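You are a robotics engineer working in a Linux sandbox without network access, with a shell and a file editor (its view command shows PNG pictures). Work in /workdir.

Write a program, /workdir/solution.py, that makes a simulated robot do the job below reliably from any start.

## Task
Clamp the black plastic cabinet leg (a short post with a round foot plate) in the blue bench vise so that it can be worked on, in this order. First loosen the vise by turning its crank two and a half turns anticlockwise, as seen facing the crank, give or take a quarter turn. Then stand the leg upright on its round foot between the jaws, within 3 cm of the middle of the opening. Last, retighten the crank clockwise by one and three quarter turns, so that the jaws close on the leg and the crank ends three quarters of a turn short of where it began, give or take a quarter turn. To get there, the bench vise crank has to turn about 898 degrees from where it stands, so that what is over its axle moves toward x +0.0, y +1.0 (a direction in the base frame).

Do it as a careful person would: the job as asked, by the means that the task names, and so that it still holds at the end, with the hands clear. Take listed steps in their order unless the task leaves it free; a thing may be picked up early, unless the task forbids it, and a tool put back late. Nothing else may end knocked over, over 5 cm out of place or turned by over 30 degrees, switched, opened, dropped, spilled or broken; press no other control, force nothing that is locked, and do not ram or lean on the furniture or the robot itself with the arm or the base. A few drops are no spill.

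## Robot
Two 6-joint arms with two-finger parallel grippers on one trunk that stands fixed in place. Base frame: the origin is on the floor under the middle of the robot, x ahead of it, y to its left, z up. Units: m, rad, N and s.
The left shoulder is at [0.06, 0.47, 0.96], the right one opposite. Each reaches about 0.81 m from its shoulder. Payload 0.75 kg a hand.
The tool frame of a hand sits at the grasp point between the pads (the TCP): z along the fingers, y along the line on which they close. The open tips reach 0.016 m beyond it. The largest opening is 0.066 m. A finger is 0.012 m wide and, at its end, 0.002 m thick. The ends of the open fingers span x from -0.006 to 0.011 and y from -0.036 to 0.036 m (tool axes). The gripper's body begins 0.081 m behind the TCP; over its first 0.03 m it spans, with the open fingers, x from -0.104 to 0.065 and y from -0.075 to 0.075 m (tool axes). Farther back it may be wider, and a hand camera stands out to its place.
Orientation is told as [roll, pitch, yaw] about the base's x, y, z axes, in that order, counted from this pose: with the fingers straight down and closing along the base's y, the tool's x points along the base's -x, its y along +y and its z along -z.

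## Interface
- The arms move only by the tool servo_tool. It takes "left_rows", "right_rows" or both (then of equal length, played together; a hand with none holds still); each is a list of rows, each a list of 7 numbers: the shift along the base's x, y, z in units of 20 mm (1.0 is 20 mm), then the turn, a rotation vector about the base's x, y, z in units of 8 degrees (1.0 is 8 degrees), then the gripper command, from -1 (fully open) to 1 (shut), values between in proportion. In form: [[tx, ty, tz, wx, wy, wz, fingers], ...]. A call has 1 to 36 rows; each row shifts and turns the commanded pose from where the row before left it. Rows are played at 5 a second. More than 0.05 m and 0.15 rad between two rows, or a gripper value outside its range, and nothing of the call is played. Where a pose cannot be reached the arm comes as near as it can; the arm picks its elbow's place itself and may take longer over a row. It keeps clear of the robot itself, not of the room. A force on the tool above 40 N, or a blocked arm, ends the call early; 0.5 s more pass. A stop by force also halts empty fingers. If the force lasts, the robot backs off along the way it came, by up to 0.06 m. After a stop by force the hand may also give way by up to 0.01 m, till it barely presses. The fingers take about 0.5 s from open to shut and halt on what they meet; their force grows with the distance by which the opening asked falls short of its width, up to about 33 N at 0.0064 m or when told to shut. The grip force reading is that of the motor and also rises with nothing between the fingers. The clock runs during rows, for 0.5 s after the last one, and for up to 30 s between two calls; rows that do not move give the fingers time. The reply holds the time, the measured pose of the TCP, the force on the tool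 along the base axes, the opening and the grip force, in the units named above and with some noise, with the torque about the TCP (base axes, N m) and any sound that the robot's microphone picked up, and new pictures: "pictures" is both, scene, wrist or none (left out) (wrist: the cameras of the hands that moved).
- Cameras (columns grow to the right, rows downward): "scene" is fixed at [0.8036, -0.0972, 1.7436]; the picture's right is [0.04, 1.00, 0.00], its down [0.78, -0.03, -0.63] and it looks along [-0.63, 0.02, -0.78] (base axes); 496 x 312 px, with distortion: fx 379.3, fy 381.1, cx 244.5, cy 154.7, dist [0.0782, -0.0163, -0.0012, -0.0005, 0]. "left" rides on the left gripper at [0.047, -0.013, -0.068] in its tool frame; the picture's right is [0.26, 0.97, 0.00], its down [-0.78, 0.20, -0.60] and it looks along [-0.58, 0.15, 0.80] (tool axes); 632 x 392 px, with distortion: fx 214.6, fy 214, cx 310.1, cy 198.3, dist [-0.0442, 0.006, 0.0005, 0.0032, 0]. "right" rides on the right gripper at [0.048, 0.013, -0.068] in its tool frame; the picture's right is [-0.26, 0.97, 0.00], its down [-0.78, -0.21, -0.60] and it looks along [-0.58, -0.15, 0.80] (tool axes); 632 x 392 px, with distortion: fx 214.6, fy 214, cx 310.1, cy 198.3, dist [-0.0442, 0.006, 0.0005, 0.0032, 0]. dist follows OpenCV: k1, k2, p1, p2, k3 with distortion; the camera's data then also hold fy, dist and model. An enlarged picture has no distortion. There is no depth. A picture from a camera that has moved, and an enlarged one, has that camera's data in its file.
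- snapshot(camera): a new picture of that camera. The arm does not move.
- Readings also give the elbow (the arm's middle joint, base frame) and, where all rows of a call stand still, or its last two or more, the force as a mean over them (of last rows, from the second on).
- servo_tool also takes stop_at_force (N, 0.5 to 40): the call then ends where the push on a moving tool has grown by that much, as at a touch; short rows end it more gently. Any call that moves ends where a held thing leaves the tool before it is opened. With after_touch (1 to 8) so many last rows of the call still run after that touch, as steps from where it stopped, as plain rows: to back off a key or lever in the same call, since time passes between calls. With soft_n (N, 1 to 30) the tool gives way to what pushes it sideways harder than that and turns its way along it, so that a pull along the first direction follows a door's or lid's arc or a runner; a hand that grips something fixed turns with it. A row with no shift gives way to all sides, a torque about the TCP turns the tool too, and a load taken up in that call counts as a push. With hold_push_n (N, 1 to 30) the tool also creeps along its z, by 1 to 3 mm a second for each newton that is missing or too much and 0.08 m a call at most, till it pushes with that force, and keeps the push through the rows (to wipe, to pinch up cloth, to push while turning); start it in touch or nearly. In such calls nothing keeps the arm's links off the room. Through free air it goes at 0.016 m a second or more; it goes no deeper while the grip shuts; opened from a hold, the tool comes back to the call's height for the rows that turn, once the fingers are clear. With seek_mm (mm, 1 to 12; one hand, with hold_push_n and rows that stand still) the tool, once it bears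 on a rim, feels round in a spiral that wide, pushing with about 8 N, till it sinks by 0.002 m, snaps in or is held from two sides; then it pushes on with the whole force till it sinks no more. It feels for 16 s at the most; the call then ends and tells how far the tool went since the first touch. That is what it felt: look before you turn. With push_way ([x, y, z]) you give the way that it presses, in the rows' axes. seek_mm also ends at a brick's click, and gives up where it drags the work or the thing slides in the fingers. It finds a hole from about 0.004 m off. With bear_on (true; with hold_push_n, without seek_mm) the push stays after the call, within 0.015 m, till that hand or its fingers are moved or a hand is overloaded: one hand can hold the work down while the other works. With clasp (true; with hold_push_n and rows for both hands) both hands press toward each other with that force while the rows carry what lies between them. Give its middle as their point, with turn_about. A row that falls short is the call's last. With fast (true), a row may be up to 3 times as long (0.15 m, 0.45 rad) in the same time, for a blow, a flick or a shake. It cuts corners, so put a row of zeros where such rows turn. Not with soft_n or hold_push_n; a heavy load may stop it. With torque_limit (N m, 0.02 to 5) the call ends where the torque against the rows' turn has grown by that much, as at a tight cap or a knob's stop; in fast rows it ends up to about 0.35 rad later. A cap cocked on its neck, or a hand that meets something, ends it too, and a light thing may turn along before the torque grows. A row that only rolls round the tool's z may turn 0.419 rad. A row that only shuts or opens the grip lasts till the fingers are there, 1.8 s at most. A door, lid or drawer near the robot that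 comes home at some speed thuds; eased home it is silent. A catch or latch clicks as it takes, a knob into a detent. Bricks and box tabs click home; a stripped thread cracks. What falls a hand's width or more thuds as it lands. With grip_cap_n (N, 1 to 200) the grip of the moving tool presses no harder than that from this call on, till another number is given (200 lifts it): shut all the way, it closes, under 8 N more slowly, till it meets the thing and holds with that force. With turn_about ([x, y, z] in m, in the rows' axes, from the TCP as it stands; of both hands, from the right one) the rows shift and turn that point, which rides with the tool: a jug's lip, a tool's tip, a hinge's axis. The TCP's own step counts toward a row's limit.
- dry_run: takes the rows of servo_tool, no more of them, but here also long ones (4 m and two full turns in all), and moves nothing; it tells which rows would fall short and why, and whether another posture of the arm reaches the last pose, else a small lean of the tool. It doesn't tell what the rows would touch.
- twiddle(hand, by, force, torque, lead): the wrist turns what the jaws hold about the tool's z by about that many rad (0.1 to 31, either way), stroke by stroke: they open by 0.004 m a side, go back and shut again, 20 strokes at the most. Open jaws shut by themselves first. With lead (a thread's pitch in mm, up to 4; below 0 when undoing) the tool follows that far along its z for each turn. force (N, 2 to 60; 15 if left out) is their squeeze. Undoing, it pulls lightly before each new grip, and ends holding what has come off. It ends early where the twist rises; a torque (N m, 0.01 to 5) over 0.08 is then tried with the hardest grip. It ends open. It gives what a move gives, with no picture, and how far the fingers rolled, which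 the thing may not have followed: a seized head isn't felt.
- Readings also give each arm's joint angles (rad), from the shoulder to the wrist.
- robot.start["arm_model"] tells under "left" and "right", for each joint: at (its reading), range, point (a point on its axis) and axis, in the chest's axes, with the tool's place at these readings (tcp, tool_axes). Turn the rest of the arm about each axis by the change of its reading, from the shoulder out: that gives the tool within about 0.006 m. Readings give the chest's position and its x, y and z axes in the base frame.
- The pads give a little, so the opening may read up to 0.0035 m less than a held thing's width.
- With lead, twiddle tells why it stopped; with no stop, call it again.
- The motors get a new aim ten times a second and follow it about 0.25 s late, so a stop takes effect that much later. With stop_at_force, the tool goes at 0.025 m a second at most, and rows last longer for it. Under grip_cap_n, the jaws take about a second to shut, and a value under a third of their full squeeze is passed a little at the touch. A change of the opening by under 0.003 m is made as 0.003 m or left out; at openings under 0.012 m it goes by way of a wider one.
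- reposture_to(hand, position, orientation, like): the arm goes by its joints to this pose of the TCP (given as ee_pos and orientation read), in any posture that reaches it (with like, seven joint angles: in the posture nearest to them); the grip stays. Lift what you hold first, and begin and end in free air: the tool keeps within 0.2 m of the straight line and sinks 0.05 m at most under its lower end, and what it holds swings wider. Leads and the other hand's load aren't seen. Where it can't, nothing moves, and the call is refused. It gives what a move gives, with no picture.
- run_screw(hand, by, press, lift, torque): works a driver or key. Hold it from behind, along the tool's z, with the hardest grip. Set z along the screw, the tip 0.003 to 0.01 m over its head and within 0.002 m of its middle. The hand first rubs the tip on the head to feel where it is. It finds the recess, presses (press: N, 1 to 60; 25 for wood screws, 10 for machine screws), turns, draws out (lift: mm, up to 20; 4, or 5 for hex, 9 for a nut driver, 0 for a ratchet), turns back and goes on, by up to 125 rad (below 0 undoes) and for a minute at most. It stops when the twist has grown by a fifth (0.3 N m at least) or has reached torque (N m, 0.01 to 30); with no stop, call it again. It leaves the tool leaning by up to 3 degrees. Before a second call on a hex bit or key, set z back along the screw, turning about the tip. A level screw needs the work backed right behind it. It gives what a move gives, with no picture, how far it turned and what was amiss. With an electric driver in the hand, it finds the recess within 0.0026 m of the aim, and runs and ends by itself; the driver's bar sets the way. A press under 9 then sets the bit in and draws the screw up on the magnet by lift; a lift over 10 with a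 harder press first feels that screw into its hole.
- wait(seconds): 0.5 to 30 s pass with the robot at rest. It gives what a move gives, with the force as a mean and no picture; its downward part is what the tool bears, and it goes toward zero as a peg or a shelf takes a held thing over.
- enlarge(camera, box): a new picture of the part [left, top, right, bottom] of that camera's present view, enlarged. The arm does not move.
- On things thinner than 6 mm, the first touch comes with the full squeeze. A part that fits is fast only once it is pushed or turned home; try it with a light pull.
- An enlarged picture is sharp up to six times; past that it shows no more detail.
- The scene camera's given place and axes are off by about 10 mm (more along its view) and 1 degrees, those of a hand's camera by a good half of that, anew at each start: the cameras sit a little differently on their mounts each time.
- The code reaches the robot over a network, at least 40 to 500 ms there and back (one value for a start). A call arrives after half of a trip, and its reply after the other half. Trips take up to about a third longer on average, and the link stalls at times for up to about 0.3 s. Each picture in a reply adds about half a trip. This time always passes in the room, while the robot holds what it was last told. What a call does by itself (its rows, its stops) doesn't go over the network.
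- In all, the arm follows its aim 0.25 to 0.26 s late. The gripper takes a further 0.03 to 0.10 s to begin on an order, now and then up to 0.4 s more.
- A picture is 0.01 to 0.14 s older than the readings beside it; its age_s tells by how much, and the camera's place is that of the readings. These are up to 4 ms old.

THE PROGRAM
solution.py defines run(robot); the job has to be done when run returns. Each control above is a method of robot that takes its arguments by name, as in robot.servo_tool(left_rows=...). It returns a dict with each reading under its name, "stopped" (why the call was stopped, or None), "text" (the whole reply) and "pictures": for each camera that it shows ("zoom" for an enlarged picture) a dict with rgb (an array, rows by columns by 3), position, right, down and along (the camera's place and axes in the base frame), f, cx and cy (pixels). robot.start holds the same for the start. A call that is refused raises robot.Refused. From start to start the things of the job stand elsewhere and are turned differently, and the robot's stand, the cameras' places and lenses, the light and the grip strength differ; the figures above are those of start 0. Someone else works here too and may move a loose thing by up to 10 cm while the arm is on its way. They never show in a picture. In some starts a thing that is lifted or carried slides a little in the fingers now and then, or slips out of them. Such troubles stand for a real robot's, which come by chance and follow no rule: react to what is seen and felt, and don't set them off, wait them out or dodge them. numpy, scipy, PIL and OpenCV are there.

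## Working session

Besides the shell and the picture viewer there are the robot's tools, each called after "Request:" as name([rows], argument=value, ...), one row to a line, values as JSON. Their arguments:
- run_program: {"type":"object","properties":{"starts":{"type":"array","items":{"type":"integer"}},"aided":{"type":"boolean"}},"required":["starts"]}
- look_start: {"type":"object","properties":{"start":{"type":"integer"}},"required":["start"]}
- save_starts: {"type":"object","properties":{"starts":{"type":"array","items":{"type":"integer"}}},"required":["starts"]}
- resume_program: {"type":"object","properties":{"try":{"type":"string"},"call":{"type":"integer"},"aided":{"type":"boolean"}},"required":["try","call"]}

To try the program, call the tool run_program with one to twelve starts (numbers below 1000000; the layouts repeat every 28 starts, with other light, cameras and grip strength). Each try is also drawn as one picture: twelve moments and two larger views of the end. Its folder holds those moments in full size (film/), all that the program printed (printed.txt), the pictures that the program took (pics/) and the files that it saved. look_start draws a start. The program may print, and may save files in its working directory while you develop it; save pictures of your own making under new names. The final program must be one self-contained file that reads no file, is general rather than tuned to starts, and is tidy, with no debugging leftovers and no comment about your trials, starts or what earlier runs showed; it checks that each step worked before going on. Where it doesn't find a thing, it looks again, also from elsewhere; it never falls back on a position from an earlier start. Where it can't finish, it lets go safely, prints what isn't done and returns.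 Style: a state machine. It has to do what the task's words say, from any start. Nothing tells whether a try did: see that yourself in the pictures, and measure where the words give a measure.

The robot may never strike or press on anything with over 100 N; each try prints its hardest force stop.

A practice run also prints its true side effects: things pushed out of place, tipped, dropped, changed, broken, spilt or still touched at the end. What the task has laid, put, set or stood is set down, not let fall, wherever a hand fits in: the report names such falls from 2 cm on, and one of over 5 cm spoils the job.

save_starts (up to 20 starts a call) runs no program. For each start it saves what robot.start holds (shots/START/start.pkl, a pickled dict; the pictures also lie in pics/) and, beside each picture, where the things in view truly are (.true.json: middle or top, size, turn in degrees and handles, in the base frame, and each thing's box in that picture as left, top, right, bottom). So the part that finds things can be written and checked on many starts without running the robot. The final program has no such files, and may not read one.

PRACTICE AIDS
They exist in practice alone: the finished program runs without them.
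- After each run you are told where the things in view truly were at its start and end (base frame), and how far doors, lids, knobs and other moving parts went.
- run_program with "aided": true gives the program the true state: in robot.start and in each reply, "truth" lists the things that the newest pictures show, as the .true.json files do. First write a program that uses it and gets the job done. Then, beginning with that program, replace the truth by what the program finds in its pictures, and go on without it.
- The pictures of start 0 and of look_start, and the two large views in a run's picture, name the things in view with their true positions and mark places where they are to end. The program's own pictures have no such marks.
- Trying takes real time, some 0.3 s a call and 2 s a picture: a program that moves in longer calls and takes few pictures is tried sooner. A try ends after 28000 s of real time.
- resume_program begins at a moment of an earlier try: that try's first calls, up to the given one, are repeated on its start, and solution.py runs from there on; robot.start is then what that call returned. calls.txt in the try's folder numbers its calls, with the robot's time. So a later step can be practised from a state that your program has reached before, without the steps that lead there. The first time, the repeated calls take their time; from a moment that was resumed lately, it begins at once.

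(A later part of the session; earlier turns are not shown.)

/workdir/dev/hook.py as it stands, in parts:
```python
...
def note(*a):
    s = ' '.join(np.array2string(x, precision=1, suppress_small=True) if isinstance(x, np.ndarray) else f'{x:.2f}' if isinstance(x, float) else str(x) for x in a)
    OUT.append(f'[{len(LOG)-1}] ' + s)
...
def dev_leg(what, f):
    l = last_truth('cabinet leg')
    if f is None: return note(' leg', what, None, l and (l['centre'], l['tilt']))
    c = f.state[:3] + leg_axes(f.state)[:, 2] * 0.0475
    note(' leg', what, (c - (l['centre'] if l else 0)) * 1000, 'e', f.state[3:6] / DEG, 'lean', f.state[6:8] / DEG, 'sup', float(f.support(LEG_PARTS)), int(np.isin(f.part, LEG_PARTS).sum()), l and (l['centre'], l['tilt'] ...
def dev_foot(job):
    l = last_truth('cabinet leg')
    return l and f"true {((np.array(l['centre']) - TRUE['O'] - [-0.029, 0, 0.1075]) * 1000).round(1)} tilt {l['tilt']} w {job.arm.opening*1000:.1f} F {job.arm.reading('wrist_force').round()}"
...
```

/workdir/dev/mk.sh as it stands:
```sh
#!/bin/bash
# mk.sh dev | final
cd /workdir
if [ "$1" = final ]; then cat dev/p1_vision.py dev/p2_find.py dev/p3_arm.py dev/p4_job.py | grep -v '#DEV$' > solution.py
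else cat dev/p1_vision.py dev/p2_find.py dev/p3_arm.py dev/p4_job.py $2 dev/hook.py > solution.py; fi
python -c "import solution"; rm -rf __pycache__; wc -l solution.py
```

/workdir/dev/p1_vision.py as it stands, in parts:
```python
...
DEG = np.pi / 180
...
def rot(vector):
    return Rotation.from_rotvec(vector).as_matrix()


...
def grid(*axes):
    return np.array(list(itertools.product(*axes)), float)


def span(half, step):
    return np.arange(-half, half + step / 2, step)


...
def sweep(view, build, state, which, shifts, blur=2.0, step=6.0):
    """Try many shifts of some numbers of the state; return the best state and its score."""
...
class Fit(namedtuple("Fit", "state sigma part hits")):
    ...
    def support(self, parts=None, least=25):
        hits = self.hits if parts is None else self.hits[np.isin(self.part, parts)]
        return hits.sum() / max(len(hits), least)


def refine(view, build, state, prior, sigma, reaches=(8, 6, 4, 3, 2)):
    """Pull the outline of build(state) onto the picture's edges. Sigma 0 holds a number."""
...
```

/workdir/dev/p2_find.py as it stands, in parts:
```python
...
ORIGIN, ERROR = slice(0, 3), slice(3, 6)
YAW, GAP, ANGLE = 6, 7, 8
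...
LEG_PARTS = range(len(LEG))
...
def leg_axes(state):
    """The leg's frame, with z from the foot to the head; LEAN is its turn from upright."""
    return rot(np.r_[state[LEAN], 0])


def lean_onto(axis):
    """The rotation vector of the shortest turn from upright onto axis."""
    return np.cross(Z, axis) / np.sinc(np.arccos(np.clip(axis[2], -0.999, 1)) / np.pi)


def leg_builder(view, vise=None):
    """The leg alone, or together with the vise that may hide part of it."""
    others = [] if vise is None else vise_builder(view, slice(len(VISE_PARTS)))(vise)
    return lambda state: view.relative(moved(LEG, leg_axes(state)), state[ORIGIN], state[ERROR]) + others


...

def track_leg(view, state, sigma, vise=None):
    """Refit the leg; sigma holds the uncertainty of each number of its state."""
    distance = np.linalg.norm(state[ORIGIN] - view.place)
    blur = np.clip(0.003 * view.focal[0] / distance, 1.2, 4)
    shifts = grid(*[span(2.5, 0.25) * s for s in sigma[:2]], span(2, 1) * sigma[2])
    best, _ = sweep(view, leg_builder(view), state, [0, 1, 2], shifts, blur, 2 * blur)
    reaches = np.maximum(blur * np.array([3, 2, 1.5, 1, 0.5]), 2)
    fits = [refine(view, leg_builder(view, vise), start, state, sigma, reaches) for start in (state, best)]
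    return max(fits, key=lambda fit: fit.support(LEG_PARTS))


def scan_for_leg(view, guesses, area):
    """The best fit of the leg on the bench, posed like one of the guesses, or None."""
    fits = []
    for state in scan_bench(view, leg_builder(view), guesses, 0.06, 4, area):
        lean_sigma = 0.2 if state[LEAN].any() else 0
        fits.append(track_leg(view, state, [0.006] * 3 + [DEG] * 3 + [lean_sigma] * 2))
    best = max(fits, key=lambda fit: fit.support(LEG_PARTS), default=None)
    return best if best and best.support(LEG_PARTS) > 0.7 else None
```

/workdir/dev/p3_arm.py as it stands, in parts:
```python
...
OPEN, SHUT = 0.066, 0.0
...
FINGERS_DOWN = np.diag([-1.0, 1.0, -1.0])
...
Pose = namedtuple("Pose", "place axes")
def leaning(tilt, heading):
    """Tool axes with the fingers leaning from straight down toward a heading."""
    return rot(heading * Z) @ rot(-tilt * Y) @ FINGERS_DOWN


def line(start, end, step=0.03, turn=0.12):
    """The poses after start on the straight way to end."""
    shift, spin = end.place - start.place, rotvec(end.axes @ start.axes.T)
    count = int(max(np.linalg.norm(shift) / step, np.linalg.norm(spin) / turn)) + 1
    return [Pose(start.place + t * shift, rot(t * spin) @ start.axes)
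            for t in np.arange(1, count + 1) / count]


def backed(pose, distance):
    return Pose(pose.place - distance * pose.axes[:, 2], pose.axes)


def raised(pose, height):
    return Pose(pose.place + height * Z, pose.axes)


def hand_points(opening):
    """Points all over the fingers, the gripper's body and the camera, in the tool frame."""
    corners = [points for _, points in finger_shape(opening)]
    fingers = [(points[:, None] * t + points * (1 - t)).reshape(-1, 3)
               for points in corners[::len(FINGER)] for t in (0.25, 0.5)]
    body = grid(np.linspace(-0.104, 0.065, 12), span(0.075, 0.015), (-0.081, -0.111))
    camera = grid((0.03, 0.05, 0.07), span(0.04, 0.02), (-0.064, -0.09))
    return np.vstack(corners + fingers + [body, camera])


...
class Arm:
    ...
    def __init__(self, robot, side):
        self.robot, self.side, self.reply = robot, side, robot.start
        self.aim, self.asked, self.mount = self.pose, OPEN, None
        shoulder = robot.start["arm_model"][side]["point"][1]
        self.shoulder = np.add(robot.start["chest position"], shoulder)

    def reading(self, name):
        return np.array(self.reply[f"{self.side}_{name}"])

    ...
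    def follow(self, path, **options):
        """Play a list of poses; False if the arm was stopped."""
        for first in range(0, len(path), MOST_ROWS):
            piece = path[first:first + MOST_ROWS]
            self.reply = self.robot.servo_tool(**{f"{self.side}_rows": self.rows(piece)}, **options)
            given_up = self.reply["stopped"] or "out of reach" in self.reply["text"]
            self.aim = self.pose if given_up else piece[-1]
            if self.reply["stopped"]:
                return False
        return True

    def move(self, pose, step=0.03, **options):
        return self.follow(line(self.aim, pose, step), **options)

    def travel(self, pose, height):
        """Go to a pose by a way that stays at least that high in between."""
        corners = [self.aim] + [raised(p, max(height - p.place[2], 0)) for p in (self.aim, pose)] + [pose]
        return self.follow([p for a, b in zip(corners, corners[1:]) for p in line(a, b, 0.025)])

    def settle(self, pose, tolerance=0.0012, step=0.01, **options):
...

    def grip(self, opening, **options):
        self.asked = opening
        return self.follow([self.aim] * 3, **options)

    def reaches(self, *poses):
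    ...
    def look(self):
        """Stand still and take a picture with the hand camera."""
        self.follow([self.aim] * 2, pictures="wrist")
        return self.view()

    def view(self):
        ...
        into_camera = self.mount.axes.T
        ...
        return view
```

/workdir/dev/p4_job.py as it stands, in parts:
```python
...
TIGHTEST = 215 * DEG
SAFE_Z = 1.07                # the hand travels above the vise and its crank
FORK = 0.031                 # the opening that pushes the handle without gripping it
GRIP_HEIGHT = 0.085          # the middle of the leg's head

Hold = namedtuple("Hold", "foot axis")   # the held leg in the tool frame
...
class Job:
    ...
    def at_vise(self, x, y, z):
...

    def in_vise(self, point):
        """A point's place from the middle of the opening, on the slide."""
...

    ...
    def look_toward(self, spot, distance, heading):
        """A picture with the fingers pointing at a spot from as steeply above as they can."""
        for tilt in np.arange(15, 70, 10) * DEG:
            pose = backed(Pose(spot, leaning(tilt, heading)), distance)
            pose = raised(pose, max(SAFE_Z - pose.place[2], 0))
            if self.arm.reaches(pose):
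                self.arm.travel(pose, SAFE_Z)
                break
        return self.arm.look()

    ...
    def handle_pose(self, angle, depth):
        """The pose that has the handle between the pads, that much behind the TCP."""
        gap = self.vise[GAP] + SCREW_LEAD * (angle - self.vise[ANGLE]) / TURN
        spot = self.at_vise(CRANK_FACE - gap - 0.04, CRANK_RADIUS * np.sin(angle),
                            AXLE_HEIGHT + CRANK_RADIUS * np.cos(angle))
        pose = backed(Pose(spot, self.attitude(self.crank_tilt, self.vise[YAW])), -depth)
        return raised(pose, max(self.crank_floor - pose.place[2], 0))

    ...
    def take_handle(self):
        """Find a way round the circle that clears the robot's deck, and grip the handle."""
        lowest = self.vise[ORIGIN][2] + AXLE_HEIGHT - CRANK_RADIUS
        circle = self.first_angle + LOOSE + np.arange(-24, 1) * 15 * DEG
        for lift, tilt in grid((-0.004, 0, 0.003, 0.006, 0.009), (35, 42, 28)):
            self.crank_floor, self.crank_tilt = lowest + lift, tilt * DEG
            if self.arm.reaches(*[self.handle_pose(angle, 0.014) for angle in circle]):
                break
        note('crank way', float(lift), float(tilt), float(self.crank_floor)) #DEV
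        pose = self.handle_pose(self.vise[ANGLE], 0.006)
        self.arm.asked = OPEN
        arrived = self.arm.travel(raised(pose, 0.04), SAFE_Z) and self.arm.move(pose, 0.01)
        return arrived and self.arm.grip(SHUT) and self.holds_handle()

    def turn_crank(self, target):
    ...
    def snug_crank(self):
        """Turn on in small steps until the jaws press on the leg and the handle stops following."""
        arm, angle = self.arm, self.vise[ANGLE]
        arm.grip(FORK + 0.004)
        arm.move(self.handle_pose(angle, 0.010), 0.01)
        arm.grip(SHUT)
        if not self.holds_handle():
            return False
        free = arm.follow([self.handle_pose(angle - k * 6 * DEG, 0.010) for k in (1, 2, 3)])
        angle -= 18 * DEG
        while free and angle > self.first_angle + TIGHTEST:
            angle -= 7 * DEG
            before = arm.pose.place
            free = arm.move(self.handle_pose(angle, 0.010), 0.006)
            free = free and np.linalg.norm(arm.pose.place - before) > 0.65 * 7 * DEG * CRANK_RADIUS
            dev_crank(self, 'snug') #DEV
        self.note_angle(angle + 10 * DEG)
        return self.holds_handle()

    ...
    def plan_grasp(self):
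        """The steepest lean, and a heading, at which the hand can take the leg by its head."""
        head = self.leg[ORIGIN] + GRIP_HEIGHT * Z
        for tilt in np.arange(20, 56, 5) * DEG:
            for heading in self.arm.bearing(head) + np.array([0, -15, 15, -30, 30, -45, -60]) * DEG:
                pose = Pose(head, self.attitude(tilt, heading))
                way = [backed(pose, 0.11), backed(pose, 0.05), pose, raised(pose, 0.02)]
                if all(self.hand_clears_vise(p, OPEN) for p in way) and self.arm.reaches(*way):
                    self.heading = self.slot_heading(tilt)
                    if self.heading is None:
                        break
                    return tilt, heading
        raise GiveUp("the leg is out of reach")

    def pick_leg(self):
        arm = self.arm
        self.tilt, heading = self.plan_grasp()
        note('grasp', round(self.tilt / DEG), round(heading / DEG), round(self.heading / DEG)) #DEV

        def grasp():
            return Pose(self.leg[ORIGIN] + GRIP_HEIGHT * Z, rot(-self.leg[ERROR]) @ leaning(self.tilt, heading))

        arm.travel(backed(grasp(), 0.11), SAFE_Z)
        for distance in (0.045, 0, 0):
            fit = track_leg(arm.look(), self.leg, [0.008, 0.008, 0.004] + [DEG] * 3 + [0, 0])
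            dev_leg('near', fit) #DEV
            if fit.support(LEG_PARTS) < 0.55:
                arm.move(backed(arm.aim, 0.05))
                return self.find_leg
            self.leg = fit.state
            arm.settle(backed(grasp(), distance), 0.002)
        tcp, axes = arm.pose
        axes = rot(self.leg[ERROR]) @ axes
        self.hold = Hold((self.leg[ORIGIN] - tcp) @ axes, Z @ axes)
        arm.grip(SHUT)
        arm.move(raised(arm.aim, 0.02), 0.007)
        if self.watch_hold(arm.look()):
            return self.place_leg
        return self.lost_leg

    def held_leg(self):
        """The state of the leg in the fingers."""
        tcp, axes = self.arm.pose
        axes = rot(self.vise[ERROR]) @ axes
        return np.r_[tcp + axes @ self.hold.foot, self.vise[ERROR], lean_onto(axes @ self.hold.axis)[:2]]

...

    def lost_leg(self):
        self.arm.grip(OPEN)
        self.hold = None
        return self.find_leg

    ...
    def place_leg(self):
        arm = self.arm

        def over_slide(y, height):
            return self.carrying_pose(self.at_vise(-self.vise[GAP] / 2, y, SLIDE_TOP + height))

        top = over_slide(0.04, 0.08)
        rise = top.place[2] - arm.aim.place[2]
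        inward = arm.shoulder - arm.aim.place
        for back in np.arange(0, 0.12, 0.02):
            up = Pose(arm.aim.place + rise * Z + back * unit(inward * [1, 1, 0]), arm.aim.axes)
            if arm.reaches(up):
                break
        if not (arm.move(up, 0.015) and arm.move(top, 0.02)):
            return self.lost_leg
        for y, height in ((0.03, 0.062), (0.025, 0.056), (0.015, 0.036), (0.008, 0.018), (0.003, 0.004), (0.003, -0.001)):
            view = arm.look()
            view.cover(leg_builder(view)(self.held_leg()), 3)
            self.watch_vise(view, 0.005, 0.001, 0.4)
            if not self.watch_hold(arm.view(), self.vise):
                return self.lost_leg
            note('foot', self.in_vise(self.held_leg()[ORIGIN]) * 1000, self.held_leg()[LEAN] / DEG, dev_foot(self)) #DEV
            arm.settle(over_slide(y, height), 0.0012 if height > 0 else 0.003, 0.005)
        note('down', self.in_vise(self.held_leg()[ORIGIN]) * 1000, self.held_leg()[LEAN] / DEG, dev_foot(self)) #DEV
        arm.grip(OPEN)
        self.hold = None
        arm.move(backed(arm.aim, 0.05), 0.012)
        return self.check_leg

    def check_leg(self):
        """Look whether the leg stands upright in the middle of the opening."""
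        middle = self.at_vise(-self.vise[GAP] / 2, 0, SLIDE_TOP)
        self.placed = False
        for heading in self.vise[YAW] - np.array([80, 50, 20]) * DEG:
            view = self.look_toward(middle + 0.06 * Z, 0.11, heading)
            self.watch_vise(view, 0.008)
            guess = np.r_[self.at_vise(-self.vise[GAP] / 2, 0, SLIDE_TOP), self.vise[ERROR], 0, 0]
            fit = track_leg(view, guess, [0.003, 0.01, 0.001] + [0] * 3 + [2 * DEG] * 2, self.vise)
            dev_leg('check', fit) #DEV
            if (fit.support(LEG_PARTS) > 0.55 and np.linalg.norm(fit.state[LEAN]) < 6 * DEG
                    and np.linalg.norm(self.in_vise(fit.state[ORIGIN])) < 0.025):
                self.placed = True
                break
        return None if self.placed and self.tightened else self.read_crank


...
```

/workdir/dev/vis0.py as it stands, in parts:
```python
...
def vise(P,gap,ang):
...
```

```bash
cd /workdir; python - <<'EOF'
def sub(f,a,b,n=1):
    s=open(f).read(); assert a in s,(f,a); open(f,'w').write(s.replace(a,b) if n==0 else s.replace(a,b,n))
f='dev/p2_find.py'
s=open(f).read(); i=s.index('def track_leg'); j=s.index('def scan_for_leg')
s=s[:i]+'''def track_leg(view, guesses, sigma, vise=None):
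    """Refit the leg near the first guess or a better one; sigma is how far off a guess may be."""
    distance = np.linalg.norm(guesses[0][ORIGIN] - view.place)
    blur = np.clip(0.003 * view.focal[0] / distance, 1.2, 4)
    shifts = grid(*[span(2.5, 0.25) * s for s in sigma[:2]], span(2, 1) * sigma[2])
    swept = [sweep(view, leg_builder(view), guess, [0, 1, 2], shifts, blur, 2 * blur) for guess in guesses]
    best = np.argsort([-score for _, score in swept])[:2]
    reaches = np.maximum(blur * np.array([3, 2, 1.5, 1, 0.5]), 2)
    fits = [refine(view, leg_builder(view, vise), start, prior, sigma, reaches)
            for start, prior in [(guesses[0], guesses[0])] + [(swept[i][0], guesses[i]) for i in best]]
    return max(fits, key=lambda fit: fit.support(LEG_PARTS))


'''+s[j:]
s=s.replace("track_leg(view, state, [0.006]","track_leg(view, [state], [0.006]")
open(f,'w').write(s)

f='dev/p3_arm.py'
sub(f,'''            self.aim = self.pose if given_up else piece[-1]
''','''            self.aim, self.astray = (self.pose, True) if given_up else (piece[-1], self.astray)
''')
sub(f,"self.aim, self.asked, self.mount = self.pose, OPEN, None","self.aim, self.astray, self.asked, self.mount = self.pose, False, OPEN, None")
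sub(f,'''        corners = [self.aim] + [raised(p, max(height - p.place[2], 0)) for p in (self.aim, pose)] + [pose]
        return self.follow([p for a, b in zip(corners, corners[1:]) for p in line(a, b, 0.025)])
''','''        if self.astray:
            self.move(at_least(self.aim, height))
            self.anchor()
        corners = [self.aim, at_least(self.aim, height), at_least(pose, height), pose]
        return self.follow([p for a, b in zip(corners, corners[1:]) for p in line(a, b, 0.025)])

    def anchor(self):
        """After a stop the aim is only known roughly: tell the arm its pose outright."""
        place, axes = self.aim
        try:
            self.reply = self.robot.reposture_to(
                hand=self.side, position=place.tolist(), like=self.reading("joint angles").tolist(),
                orientation=Rotation.from_matrix(axes @ FINGERS_DOWN).as_euler("xyz").tolist())
            self.astray = False
            note('anchor', (self.pose.place - place) * 1000, self.reply['text'][-200:]) #DEV
        except self.robot.Refused:
            note('anchor refused') #DEV
            self.aim = self.pose
''')
sub(f,'''def hand_points(''','''def at_least(pose, z):
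    return raised(pose, max(z - pose.place[2], 0))


def hand_points(''')
sub(f,'''    def grip(self, opening, **options):
        self.asked = opening
        return self.follow([self.aim] * 3, **options)
''','''    def grip(self, opening, force=200):
        self.asked = opening
        return self.follow([self.aim] * (5 if opening == SHUT else 2), grip_cap_n=force)
''')

f='dev/p4_job.py'
sub(f,"SAFE_Z = 1.07 ","SAFE_Z = 1.08 ")
sub(f,"GRIP_HEIGHT = 0.085 ","HANDLE_GRIP = 12             # newtons: light, since the handle has to turn between the pads\nGRIP_HEIGHT = 0.085 ")
sub(f,'''            pose = backed(Pose(spot, leaning(tilt, heading)), distance)
            pose = raised(pose, max(SAFE_Z - pose.place[2], 0))
''','''            pose = at_least(backed(Pose(spot, leaning(tilt, heading)), distance), SAFE_Z)
''')
sub(f,"return raised(pose, max(self.crank_floor - pose.place[2], 0))","return at_least(pose, self.crank_floor)")
sub(f,'''        for lift, tilt in grid((-0.004, 0, 0.003, 0.006, 0.009), (35, 42, 28)):
            self.crank_floor, self.crank_tilt = lowest + lift, tilt * DEG
            if self.arm.reaches(*[self.handle_pose(angle, 0.014) for angle in circle]):
''','''        for lift, tilt in grid((-0.003, 0.002, 0.005, 0.008), (35, 42, 28)):
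            self.crank_floor, self.crank_tilt = lowest + lift, tilt * DEG
            if self.arm.reaches(*[raised(self.handle_pose(angle, 0.014), -0.005) for angle in circle]):
''')
sub(f,"return arrived and self.arm.grip(SHUT) and","return arrived and self.arm.grip(SHUT, HANDLE_GRIP) and")
sub(f,'''                arm.grip(SHUT)
                dev_crank''','''                arm.grip(SHUT, HANDLE_GRIP)
                dev_crank''')
sub(f,'''0.010), 0.01)
        arm.grip(SHUT)''','''0.010), 0.01)
        arm.grip(SHUT, 2 * HANDLE_GRIP)''')
sub(f,"track_leg(arm.look(), self.leg, [0.008","track_leg(arm.look(), [self.leg], [0.008")
sub(f,"track_leg(view, guess, [0.003","track_leg(view, [guess], [0.003")
s=open(f).read(); i=s.index('    def held_leg'); j=s.index('    def lost_leg')
s=s[:i]+'''    def held_leg(self, swing=0.0):
        """The state of the leg in the fingers, if it has swung that far between the pads."""
        tcp, axes = self.arm.pose
        axes = rot(self.vise[ERROR]) @ axes @ rot(swing * Y)
        return np.r_[tcp + axes @ self.hold.foot, self.vise[ERROR], lean_onto(axes @ self.hold.axis)[:2]]

    def watch_hold(self, view, vise=None):
        """See how the leg sits in the fingers now; False if that cannot be made out."""
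        if not 0.018 < self.arm.opening < 0.046:
            return False
        guesses = [self.held_leg(swing) for swing in sorted(span(48, 8) * DEG, key=abs)]
        fit = track_leg(view, guesses, [0.005] * 3 + [0] * 3 + [3 * DEG] * 2, vise)
        dev_leg('held', fit) #DEV
        if fit.support(LEG_PARTS) < 0.45:
            return False
        tcp, axes = self.arm.pose
        axes = rot(self.vise[ERROR]) @ axes
        self.hold = Hold((fit.state[ORIGIN] - tcp) @ axes, leg_axes(fit.state)[:, 2] @ axes)
        return True

'''+s[j:]
i=s.index('        top = over_slide(0.04, 0.08)'); j=s.index('        for y, height in ((0.03')
s=s[:i]+'''        top = over_slide(0.04, 0.072)
        x, y, _ = self.in_vise(arm.pose.place)
        for back in np.arange(0, 0.2, 0.02):
            aside = np.sign(y) * max(abs(y) - back, min(abs(y), 0.13))
            spot = np.r_[self.at_vise(x - back - self.vise[GAP] / 2, aside, 0)[:2], top.place[2]]
            gate = Pose(spot, arm.aim.axes)
            if arm.reaches(raised(gate, 0.04)):
                break
        arm.move(raised(gate, 0.015), 0.015)
        for _ in range(4):
            if arm.pose.place[2] > top.place[2] - 0.005:
                break
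            arm.move(raised(arm.aim, top.place[2] - arm.pose.place[2]), 0.01)
        note('gate', float(back), (arm.pose.place - gate.place) * 1000, (arm.aim.place - gate.place) * 1000, dev_foot(self)) #DEV
        if not arm.move(at_least(top, arm.aim.place[2]), 0.02):
            return self.lost_leg
'''+s[j:]
s=s.replace("for y, height in ((0.03, 0.062), (0.025, 0.056), (0.015, 0.036), (0.008, 0.018), (0.003, 0.004), (0.003, -0.001)):","for y, height in ((0.035, 0.066), (0.025, 0.056), (0.015, 0.034), (0.005, 0.008), (0.003, -0.001)):")
s=s.replace('''        arm.move(backed(arm.aim, 0.05), 0.012)
        return self.check_leg''','''        arm.move(raised(backed(arm.aim, 0.02), 0.04), 0.012)
        return self.check_leg''')
s=s.replace("arm.move(raised(arm.aim, 0.02), 0.007)","arm.move(raised(arm.aim, 0.025), 0.007)").replace("pose, raised(pose, 0.02)]","pose, raised(pose, 0.025)]")
open(f,'w').write(s)
EOF
dev/mk.sh dev
cat > dev/show.sh <<'EOF'
#!/bin/bash
# show.sh run-prefix regex
for d in /workdir/runs/$1*; do echo "== $(basename $d) $(tail -1 $d/printed.txt)"; grep -E "$2" $d/out.txt | cut -c1-${3:-170}; done
EOF
chmod +x dev/show.sh
```

```text
1085 solution.py
```

Request:
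run_program(starts=[6,26,27,2,17,12], aided=true)

```text
start 6: the program ran to its end; ended at 478 s after 385 calls; force stops 4, the hardest at 57 N; side effects: none; picture: runs/013_start6/film.png
truly, at the start (base frame, m): bench vise crank middle [0.213, 0.222, 0.899], turned to 3378.0 degrees (shut 0.0, open 4200.0); cabinet leg middle [0.372, 0.054, 0.927], turned -15.0 degrees; bench vise throat top [0.38, 0.25, 0.94], turned -90.0 degrees; staple gun lever middle [0.392, -0.325, 1.006], turned to -0.0 degrees (shut 0.0, open 19.0); bench vise jaw middle [0.356, 0.25, 0.953], slid to 0.0563 (shut 0.0, open 0.07); staple gun middle [0.39, -0.34, 0.932], turned -98.0 degrees; brad nailer trigger middle [0.52, -0.678, 0.91], slid to -0.0 (shut 0.0, open 0.008); brad nailer middle [0.549, -0.692, 0.91], turned -90.0 degrees; stud finder switch middle [0.613, -0.365, 0.916], slid to 0.0 (shut 0.0, open 0.014); brad box middle [0.64, -0.54, 0.894], turned -100.0 degrees; stud finder middle [0.64, -0.37, 0.896], turned -100.0 degrees
truly, at the end (base frame, m): bench vise crank middle [0.209, 0.29, 0.919], turned to 3134.8 degrees (shut 0.0, open 4200.0); cabinet leg middle [0.406, 0.25, 0.988], turned -67.0 degrees; bench vise jaw middle [0.352, 0.25, 0.953], slid to 0.0522 (shut 0.0, open 0.07); staple gun lever middle [0.392, -0.325, 1.006], turned to -0.0 degrees (shut 0.0, open 19.0); staple gun middle [0.39, -0.34, 0.932], turned -98.0 degrees; brad nailer trigger middle [0.52, -0.678, 0.91], slid to -0.0 (shut 0.0, open 0.008); brad nailer middle [0.549, -0.692, 0.91], turned -90.0 degrees; stud finder switch middle [0.613, -0.365, 0.916], slid to 0.0 (shut 0.0, open 0.014); pine door blank middle [0.77, 0.28, 0.907], turned -92.0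 degrees; laser measure switch middle [0.563, -0.051, 0.912], slid to 0.0 (shut 0.0, open 0.014); white door blank middle [0.77, 0.28, 0.889], turned -86.0 degrees; brad box middle [0.64, -0.54, 0.894], turned -100.0 degrees; stud finder middle [0.64, -0.37, 0.896], turned -100.0 degrees
truly, parts that move: bench vise crank turns from 0 (shut) to 4200 (open) degrees: 3378 at the start, 2476.9 to 3379.9 on the way, 3134.8 at the end; staple gun lever turns from 0 (shut) to 19 (open) degrees: -0 at the start, -0 to -0 on the way, -0 at the end; bench vise jaw slides from 0 (shut) to 70 (open) mm: 56.3 at the start, 41.3 to 56.3 on the way, 52.2 at the end; brad nailer trigger slides from 0 (shut) to 8 (open) mm: -0 at the start, -0 to -0 on the way, -0 at the end; stud finder switch slides from 0 (shut) to 14 (open) mm: 0 at the start, 0 to 0 on the way, 0 at the end; laser measure switch slides from 0 (shut) to 14 (open) mm: 0 at the start, 0 to 0 on the way, 0 at the end; laser measure measure key slides from 0 (shut) to 3 (open) mm: -0 at the start, -0 to -0 on the way, -0 at the end; line laser switch slides from 0 (shut) to 14 (open) mm: -0 at the start, -0 to -0 on the way, -0 at the end
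Done: the leg is clamped upright in the vise.

start 26: the program ran to its end; ended at 317 s after 155 calls; force stops 0; side effects: none; picture: runs/013_start26/film.png
truly, at the start (base frame, m): bench vise crank middle [0.363, 0.172, 0.899], turned to 3378.0 degrees (shut 0.0, open 4200.0); cabinet leg middle [0.548, -0.058, 0.927], turned 14.0 degrees; bench vise throat top [0.53, 0.2, 0.94], turned -90.0 degrees; staple gun lever middle [0.542, -0.375, 1.006], turned to -0.0 degrees (shut 0.0, open 19.0); bench vise jaw middle [0.506, 0.2, 0.953], slid to 0.0563 (shut 0.0, open 0.07); staple gun middle [0.54, -0.39, 0.932], turned -98.0 degrees
truly, at the end (base frame, m): bench vise crank middle [0.359, 0.241, 0.921], turned to 3138.1 degrees (shut 0.0, open 4200.0); cabinet leg middle [0.556, 0.204, 0.988], turned -23.0 degrees; bench vise throat top [0.53, 0.2, 0.94], turned -90.0 degrees; bench vise jaw middle [0.502, 0.2, 0.953], slid to 0.0523 (shut 0.0, open 0.07); staple gun lever middle [0.542, -0.375, 1.006], turned to -0.0 degrees (shut 0.0, open 19.0); staple gun middle [0.54, -0.39, 0.932], turned -98.0 degrees; pine door blank middle [0.92, 0.23, 0.907], turned -92.0 degrees; laser measure switch middle [0.713, -0.105, 0.912], slid to 0.0 (shut 0.0, open 0.014); white door blank middle [0.92, 0.23, 0.889], turned -86.0 degrees
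truly, parts that move: bench vise crank turns from 0 (shut) to 4200 (open) degrees: 3378 at the start, 2481.4 to 3378.1 on the way, 3138.1 at the end; staple gun lever turns from 0 (shut) to 19 (open) degrees: -0 at the start, -0 to -0 on the way, -0 at the end; bench vise jaw slides from 0 (shut) to 70 (open) mm: 56.3 at the start, 41.4 to 56.3 on the way, 52.3 at the end; hinge borer feed lever turns from 0 (shut) to 60 (open) degrees: -0 at the start, -0 to -0 on the way, -0 at the end; hinge borer switch slides from 0 (shut) to 14 (open) mm: -0 at the start, -0 to -0 on the way, -0 at the end; line laser switch slides from 0 (shut) to 14 (open) mm: -0 at the start, -0 to -0 on the way, -0 at the end; laser measure switch slides from 0 (shut) to 14 (open) mm: 0 at the start, 0 to 0 on the way, 0 at the end; laser measure measure key slides from 0 (shut) to 3 (open) mm: -0 at the start, -0 to -0 on the way, -0 at the end
Done: the leg is clamped upright in the vise.

start 27: the program ran to its end; ended at 387 s after 265 calls; force stops 0; side effects: none; picture: runs/013_start27/film.png
truly, at the start (base frame, m): bench vise crank middle [0.313, 0.222, 0.899], turned to 3378.0 degrees (shut 0.0, open 4200.0); cabinet leg middle [0.48, 0.139, 0.927], turned -5.0 degrees; bench vise throat top [0.48, 0.25, 0.94], turned -90.0 degrees; staple gun lever middle [0.492, -0.325, 1.006], turned to -0.0 degrees (shut 0.0, open 19.0); bench vise jaw middle [0.456, 0.25, 0.953], slid to 0.0563 (shut 0.0, open 0.07); staple gun middle [0.49, -0.34, 0.932], turned -98.0 degrees
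truly, at the end (base frame, m): bench vise crank middle [0.298, 0.278, 0.961], turned to 2478.1 degrees (shut 0.0, open 4200.0); cabinet leg middle [0.48, 0.139, 0.927], turned -5.0 degrees; bench vise throat top [0.48, 0.25, 0.94], turned -90.0 degrees; bench vise jaw middle [0.441, 0.25, 0.953], slid to 0.0413 (shut 0.0, open 0.07); staple gun lever middle [0.492, -0.325, 1.006], turned to -0.0 degrees (shut 0.0, open 19.0); laser measure switch middle [0.663, -0.074, 0.912], slid to 0.0 (shut 0.0, open 0.014); staple gun middle [0.49, -0.34, 0.932], turned -98.0 degrees; laser measure measure key middle [0.688, -0.098, 0.911], slid to -0.0 (shut 0.0, open 0.003); laser measure middle [0.7, -0.086, 0.894], turned -90.0 degrees; line laser middle [0.71, -0.19, 0.93], turned 90.0 degrees; pine door blank middle [0.87, 0.28, 0.907], turned -92.0 degrees; line laser switch middle [0.727, -0.19, 0.986], slid to -0.0 (shut 0.0, open 0.014); white door blank middle [0.87, 0.28, 0.889], turned -86.0 degrees; carpenter pencil middle [0.869, -0.022, 0.884], turned -110.0 degrees
truly, parts that move: bench vise crank turns from 0 (shut) to 4200 (open) degrees: 3378 at the start, 2478.1 to 3386.6 on the way, 2478.1 at the end; staple gun lever turns from 0 (shut) to 19 (open) degrees: -0 at the start, -0 to -0 on the way, -0 at the end; bench vise jaw slides from 0 (shut) to 70 (open) mm: 56.3 at the start, 41.3 to 56.4 on the way, 41.3 at the end; laser measure switch slides from 0 (shut) to 14 (open) mm: 0 at the start, 0 to 0 on the way, 0 at the end; laser measure measure key slides from 0 (shut) to 3 (open) mm: -0 at the start, -0 to -0 on the way, -0 at the end; line laser switch slides from 0 (shut) to 14 (open) mm: -0 at the start, -0 to -0 on the way, -0 at the end
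Not finished: find_leg keeps failing.

start 2: the program ran to its end; ended at 272 s after 160 calls; force stops 0; side effects: none; picture: runs/013_start2/film.png
truly, at the start (base frame, m): bench vise crank middle [0.313, 0.272, 0.899], turned to 3378.0 degrees (shut 0.0, open 4200.0); cabinet leg middle [0.501, 0.109, 0.927], turned 167.0 degrees; bench vise throat top [0.48, 0.3, 0.94], turned -90.0 degrees; bench vise jaw middle [0.456, 0.3, 0.953], slid to 0.0563 (shut 0.0, open 0.07); staple gun lever middle [0.492, -0.275, 1.006], turned to -0.0 degrees (shut 0.0, open 19.0); staple gun middle [0.49, -0.29, 0.932], turned -98.0 degrees; hinge borer feed lever middle [0.648, 0.655, 1.224], turned to -0.0 degrees (shut 0.0, open 60.0); brad nailer trigger middle [0.62, -0.628, 0.91], slid to -0.0 (shut 0.0, open 0.008); brad nailer middle [0.649, -0.642, 0.91], turned -90.0 degrees
truly, at the end (base frame, m): bench vise crank middle [0.309, 0.341, 0.921], turned to 3137.2 degrees (shut 0.0, open 4200.0); cabinet leg middle [0.506, 0.301, 0.988], turned 113.0 degrees; bench vise throat top [0.48, 0.3, 0.94], turned -90.0 degrees; bench vise jaw middle [0.452, 0.3, 0.953], slid to 0.0523 (shut 0.0, open 0.07); staple gun lever middle [0.492, -0.275, 1.006], turned to -0.0 degrees (shut 0.0, open 19.0); staple gun middle [0.49, -0.29, 0.932], turned -98.0 degrees; laser measure switch middle [0.663, 0.075, 0.912], slid to 0.0 (shut 0.0, open 0.014); laser measure measure key middle [0.688, 0.051, 0.911], slid to -0.0 (shut 0.0, open 0.003); laser measure middle [0.7, 0.063, 0.894], turned -90.0 degrees; pine door blank middle [0.87, 0.33, 0.907], turned -92.0 degrees; white door blank middle [0.87, 0.33, 0.889], turned -86.0 degrees; brad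 nailer trigger middle [0.62, -0.628, 0.91], slid to -0.0 (shut 0.0, open 0.008); brad nailer middle [0.649, -0.642, 0.91], turned -90.0 degrees
truly, parts that move: bench vise crank turns from 0 (shut) to 4200 (open) degrees: 3378 at the start, 2484.4 to 3378 on the way, 3137.2 at the end; bench vise jaw slides from 0 (shut) to 70 (open) mm: 56.3 at the start, 41.4 to 56.3 on the way, 52.3 at the end; staple gun lever turns from 0 (shut) to 19 (open) degrees: -0 at the start, -0 to -0 on the way, -0 at the end; hinge borer feed lever turns from 0 (shut) to 60 (open) degrees: -0 at the start, -0 to -0 on the way, -0 at the end; brad nailer trigger slides from 0 (shut) to 8 (open) mm: -0 at the start, -0 to -0 on the way, -0 at the end; laser measure switch slides from 0 (shut) to 14 (open) mm: 0 at the start, 0 to 0 on the way, 0 at the end; laser measure measure key slides from 0 (shut) to 3 (open) mm: -0 at the start, -0 to -0 on the way, -0 at the end; line laser switch slides from 0 (shut) to 14 (open) mm: -0 at the start, -0 to -0 on the way, -0 at the end
Done: the leg is clamped upright in the vise.

start 17: the program ran to its end; ended at 471 s after 260 calls; force stops 5, the hardest at 51 N; side effects: none; picture: runs/013_start17/film.png
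truly, at the start (base frame, m): bench vise crank middle [0.363, 0.172, 0.899], turned to 3378.0 degrees (shut 0.0, open 4200.0); cabinet leg middle [0.525, -0.064, 0.927], turned 86.0 degrees; bench vise throat top [0.53, 0.2, 0.94], turned -90.0 degrees; bench vise jaw middle [0.506, 0.2, 0.953], slid to 0.0563 (shut 0.0, open 0.07); staple gun lever middle [0.542, -0.375, 1.006], turned to -0.0 degrees (shut 0.0, open 19.0); staple gun middle [0.54, -0.39, 0.932], turned -98.0 degrees
truly, at the end (base frame, m): bench vise crank middle [0.359, 0.241, 0.92], turned to 3136.9 degrees (shut 0.0, open 4200.0); cabinet leg middle [0.556, 0.204, 0.988], turned 67.0 degrees; bench vise throat top [0.53, 0.2, 0.94], turned -90.0 degrees; bench vise jaw middle [0.502, 0.2, 0.953], slid to 0.0523 (shut 0.0, open 0.07); staple gun lever middle [0.542, -0.375, 1.006], turned to -0.0 degrees (shut 0.0, open 19.0); staple gun middle [0.54, -0.39, 0.932], turned -98.0 degrees; pine door blank middle [0.92, 0.23, 0.907], turned -92.0 degrees; white door blank middle [0.92, 0.23, 0.889], turned -86.0 degrees
truly, parts that move: bench vise crank turns from 0 (shut) to 4200 (open) degrees: 3378 at the start, 2477.1 to 3382.4 on the way, 3136.9 at the end; bench vise jaw slides from 0 (shut) to 70 (open) mm: 56.3 at the start, 41.3 to 56.4 on the way, 52.3 at the end; staple gun lever turns from 0 (shut) to 19 (open) degrees: -0 at the start, -0 to -0 on the way, -0 at the end; hinge borer quill slides from 0 (shut) to 60 (open) mm: -0 at the start, -0 to -0 on the way, -0 at the end; line laser switch slides from 0 (shut) to 14 (open) mm: -0 at the start, -0 to -0 on the way, -0 at the end; laser measure switch slides from 0 (shut) to 14 (open) mm: 0 at the start, 0 to 0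 on the way, 0 at the end; laser measure measure key slides from 0 (shut) to 3 (open) mm: -0 at the start, -0 to -0 on the way, -0 at the end; stud finder switch slides from 0 (shut) to 14 (open) mm: 0 at the start, 0 to 0 on the way, 0 at the end
Done: the leg is clamped upright in the vise.

start 12: the program ran to its end; ended at 322 s after 175 calls; force stops 1, the hardest at 40 N; side effects: none; picture: runs/013_start12/film.png
truly, at the start (base frame, m): bench vise crank middle [0.313, 0.222, 0.899], turned to 3378.0 degrees (shut 0.0, open 4200.0); cabinet leg middle [0.483, 0.106, 0.927], turned 7.0 degrees; bench vise throat top [0.48, 0.25, 0.94], turned -90.0 degrees; staple gun lever middle [0.492, -0.325, 1.006], turned to -0.0 degrees (shut 0.0, open 19.0); staple gun middle [0.49, -0.34, 0.932], turned -98.0 degrees; bench vise jaw middle [0.456, 0.25, 0.953], slid to 0.0563 (shut 0.0, open 0.07); hinge borer feed lever middle [0.648, 0.605, 1.224], turned to -0.0 degrees (shut 0.0, open 60.0); hinge borer switch middle [0.664, 0.7, 1.143], slid to -0.0 (shut 0.0, open 0.014); hinge borer quill middle [0.73, 0.68, 1.105], slid to -0.0 (shut 0.0, open 0.06)
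truly, at the end (base frame, m): bench vise crank middle [0.309, 0.29, 0.918], turned to 3133.8 degrees (shut 0.0, open 4200.0); cabinet leg middle [0.506, 0.253, 0.988], turned -23.0 degrees; bench vise throat top [0.48, 0.25, 0.94], turned -90.0 degrees; bench vise jaw middle [0.452, 0.25, 0.953], slid to 0.0522 (shut 0.0, open 0.07); staple gun lever middle [0.492, -0.325, 1.006], turned to -0.0 degrees (shut 0.0, open 19.0); staple gun middle [0.49, -0.34, 0.932], turned -98.0 degrees; pine door blank middle [0.87, 0.28, 0.907], turned -92.0 degrees; white door blank middle [0.87, 0.28, 0.889], turned -86.0 degrees; laser measure switch middle [0.663, -0.078, 0.912], slid to 0.0 (shut 0.0, open 0.014)
truly, parts that move: bench vise crank turns from 0 (shut) to 4200 (open) degrees: 3378 at the start, 2485.7 to 3378 on the way, 3133.8 at the end; staple gun lever turns from 0 (shut) to 19 (open) degrees: -0 at the start, -0 to -0 on the way, -0 at the end; bench vise jaw slides from 0 (shut) to 70 (open) mm: 56.3 at the start, 41.4 to 56.3 on the way, 52.2 at the end; hinge borer feed lever turns from 0 (shut) to 60 (open) degrees: -0 at the start, -0 to -0 on the way, -0 at the end; hinge borer switch slides from 0 (shut) to 14 (open) mm: -0 at the start, -0 to -0 on the way, -0 at the end; hinge borer quill slides from 0 (shut) to 60 (open) mm: -0 at the start, -0 to -0 on the way, -0 at the end; laser measure switch slides from 0 (shut) to 14 (open) mm: 0 at the start, 0 to 0 on the way, 0 at the end; laser measure measure key slides from 0 (shut) to 3 (open) mm: -0 at the start, -0 to -0 on the way, -0 at the end
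Done: the leg is clamped upright in the vise.
```

```bash
cd /workdir; dev/show.sh 013 '!!|anchor|grasp|gate|down|check|Trace|Error|lost'
```

```text
== 013_start12 Done: the leg is clamped upright in the vise.
[62] grasp 20 -40 -86
[82] gate 0.02 [ 1.4 -3.1  5.8] [ 0.   0.  23.6] true [ -36.5 -129.    76.5] tilt 1 w 38.4 F [ -6.   6. -11.]
[108] down [2.1 2.3 1.1] [ 0.1 -0.6] true [2.5 3.  1.5] tilt 0 w 37.2 F [-8.  1. -0.]
[110] STATE check_leg
[113]  leg check [2.6 0.1 0.9] e [ 1.2 -0.6  0.1] lean [0.5 0.1] sup 0.68 79 ([0.503, 0.253, 0.987], 0)
[144] !! ['stopped in row 9 (left hand): the force on the tool passed its limit at 40 N (the readings are from after the stop); the commanded pose is now the measured one
[149] anchor [ 0.4 -4.2 -5.9] .0, 1.904, -0.003]
[172] STATE check_leg
[175]  leg check [3.2 0.  0.2] e [ 0.9 -0.4 -0.1] lean [ 0.  -0.1] sup 0.79 70 ([0.506, 0.253, 0.988], 0)
== 013_start17 Done: the leg is clamped upright in the vise.
[70] grasp 50 -49 -90
[83] gate 0.04 [ 1.6 -2.6  1.1] [ 0.   0.  29.7] true [ -66.5 -228.    73.5] tilt 2 w 37.8 F [ -6.   7. -11.]
[105] down [0.8 4.5 0.3] [0.1 0.2] true [1.5 4.  0.5] tilt 0 w 37.6 F [14. -3.  4.]
[107] STATE check_leg
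[110]  leg check [ 0.4 -2.4 -2.9] e [-1.1  1.   0.4] lean [0.7 0.1] sup 0.81 89 ([0.552, 0.205, 0.987], 0)
[142] !! ['stopped in row 5 (left hand): the force on the tool passed its limit at 44 N (the readings are from after the stop); the commanded pose is now the measured one
[147] anchor [-0.6 -4.3 -7.4] 3, -0.002, 1.904, 0.0]
[160] !! ['stopped in row 5 (left hand): the force on the tool passed its limit at 40 N (the readings are from after the stop); the commanded pose is now the measured one
[165] anchor [-0.2 -3.4 -9.2] 3, -0.002, 1.904, 0.0]
[178] !! ['stopped in row 6 (left hand): the force on the tool passed its limit at 50 N (the readings are from after the stop); the commanded pose is now the measured one
[183] anchor [-0.6 -3.4 -8.4] 3, -0.002, 1.904, 0.0]
[193] !! ['stopped in row 10 (left hand): the force on the tool passed its limit at 51 N (the readings are from after the stop); the commanded pose is now the measured on
[198] anchor [  1.2  -2.6 -14.9] 3, -0.002, 1.904, 0.0]
[208] !! ['stopped in row 10 (left hand): the force on the tool passed its limit at 40 N (the readings are from after the stop); the commanded pose is now the measured on
[213] anchor [  0.3  -3.6 -13.2] 3, -0.002, 1.904, 0.0]
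[224] !! ["left hand out of reach, approached as far as the arm can: row 1 (row 1: the arm can't take that pose from this posture; short by 0.0 m and 0.07 rad)"]
[231] anchor [ 0.3  2.7 -6.5] 3, -0.002, 1.904, 0.0]
[257] STATE check_leg
[260]  leg check [ 0.7 -1.6 -3.5] e [-1.1  1.3  0.4] lean [0.6 0.3] sup 0.78 79 ([0.556, 0.204, 0.988], 0)
== 013_start2 Done: the leg is clamped upright in the vise.
[66] grasp 20 -39 -91
[78] gate 0.04 [ 2.  -2.8  7.9] [ 0.   0.  26.5] true [ -37.5 -152.    75.5] tilt 1 w 35.9 F [ -7.   4. -12.]
[104] down [1.5 2.1 1.7] [-0.3 -0.7] true [1.5 1.  0.5] tilt 2 w 35.9 F [13. -2. 16.]
[106] STATE check_leg
[109]  leg check [-0.6 -2.2  3.5] e [ 3.6 -0.9 -0.7] lean [-0.4  0.2] sup 0.69 67 ([0.502, 0.301, 0.987], 0)
[157] STATE check_leg
[160]  leg check [ 0.1 -2.   2.7] e [ 4.  -0.9 -0.8] lean [ 0.1 -0.1] sup 0.68 60 ([0.506, 0.301, 0.988], 0)
== 013_start26 Done: the leg is clamped upright in the vise.
[58] grasp 50 -48 -91
[71] gate 0.04 [ 2.5 -1.7  8.8] [ 0.   0.  33.1] true [ -38.5 -220.    72.5] tilt 2 w 36.3 F [-10.   9. -10.]
[92] down [-0.7  2.4 -0.1] [-0.5 -0.1] true [-0.5  3.   0.5] tilt 0 w 36.3 F [-10.   2.   0.]
[94] STATE check_leg
[97]  leg check [-2.  -3.2  4.7] e [ 2.2  1.3 -0.1] lean [0.2 0.2] sup 0.78 79 ([0.55, 0.203, 0.987], 0)
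[152] STATE check_leg
[155]  leg check [-0.4 -2.9  2.6] e [2.9 1.  0. ] lean [ 0.2 -0. ] sup 0.78 69 ([0.556, 0.204, 0.988], 0)
== 013_start27 Not finished: find_leg keeps failing.
[34] !! ['stopped in row 11 (left hand): the held thing left the tool; the commanded pose is now the measured one']
[39] anchor [ 0.3 -2.5 -8.2]  angles: [0.0, -0.333, 0.0, 1.583, 0.002, 1.902, -0.003]
[63] !! ['stopped in row 10 (left hand): the held thing left the tool; the commanded pose is now the measured one']
[68] anchor [ 1.2 -2.1 -8. ]  angles: [0.0, -0.333, 0.0, 1.583, 0.002, 1.902, -0.003]
[92] grasp 20 -68 -86
[106] grasp 20 -68 -86
[120] grasp 20 -68 -86
[138] grasp 20 -68 -86
[152] grasp 20 -68 -86
[166] grasp 20 -68 -86
[182] grasp 20 -68 -86
[196] grasp 20 -68 -86
[210] grasp 20 -68 -86
[224] grasp 20 -68 -86
[238] grasp 20 -68 -86
[255] grasp 20 -68 -86
== 013_start6 Done: the leg is clamped upright in the vise.
[29] !! ["left hand out of reach, approached as far as the arm can: row 1 (row 1: the arm can't take that pose from this posture; short by 0.0 m and 0.052 rad)"]
[39] anchor [-1.2  3.6 -3.3] nt angles: [-0.003, -0.335, 0.0, 1.583, 0.003, 1.904, -0.002]
[68] !! ["left hand out of reach, approached as far as the arm can: row 1 (row 1: the arm can't take that pose from this posture; short by 0.0 m and 0.07 rad)"]
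[78] anchor [-0.7  3.8 -3.3] nt angles: [-0.003, -0.335, 0.0, 1.583, 0.005, 1.904, -0.002]
[105] !! ["stopped in row 8 (left hand): the force on the tool passed its limit at 40 N (the readings are from after the stop) (hand on the robot's body); the commanded p
[110] anchor [ 0.4  2.3 -5.2] 3, 0.005, 1.904, -0.003]
[141] !! ["left hand out of reach, approached as far as the arm can: row 1 (row 1: the arm can't take that pose from this posture; short by 0.0 m and 0.087 rad)"]
[144] !! ["left hand out of reach, approached as far as the arm can: row 1 (row 1: the arm can't take that pose from this posture; short by 0.0 m and 0.07 rad)"]
[148] anchor [ 0.9  2.9 -4.5] .005, 1.904, -0.003]
[179] grasp 20 -53 -88
[194] gate 0.00 [ 0.2 -1.1  6.7] [ 0.  0. 15.] true [ -29.5 -197.    79.5] tilt 0 w 38.4 F [-12.  18. -13.]
[219] down [2.1 2.7 1.4] [-0.2 -0.7] true [1.5 1.  0.5] tilt 1 w 38.4 F [14. -7.  5.]
[221] STATE check_leg
[224]  leg check [ 1.  -3.3 -1.3] e [-2.2  1.7  0.6] lean [-0.1  0.3] sup 0.82 82 ([0.403, 0.25, 0.987], 0)
[256] !! ["stopped in row 7 (left hand): the force on the tool passed its limit at 51 N (the readings are from after the stop) (hand on the robot's body); the commanded p
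[261] anchor [-0.8 -1.5 -5.9] 005, 1.904, -0.003]
[298] !! ['stopped in row 8 (left hand): the held thing left the tool; the commanded pose is now the measured one']
[303] anchor [-0.1 -2.4 -8.5] 005, 1.904, -0.003]
[331] !! ["stopped in row 6 (left hand): the force on the tool passed its limit at 57 N (the readings are from after the stop) (hand on the robot's body); the commanded p
[336] anchor [-0.7 -2.7 -5. ] 0.005, 1.904, -0.003]
[369] !! ['stopped in row 2 (left hand): the force on the tool passed its limit at 40 N (the readings are from after the stop); the commanded pose is now the measured one
[374] anchor [-0.8 -0.4 -4.4] 0.005, 1.904, -0.003]
[382] STATE check_leg
[385]  leg check [ 1.6 -2.1 -1.9] e [-1.8  1.6  0.5] lean [0.2 0.1] sup 0.83 66 ([0.406, 0.25, 0.988], 0)
```

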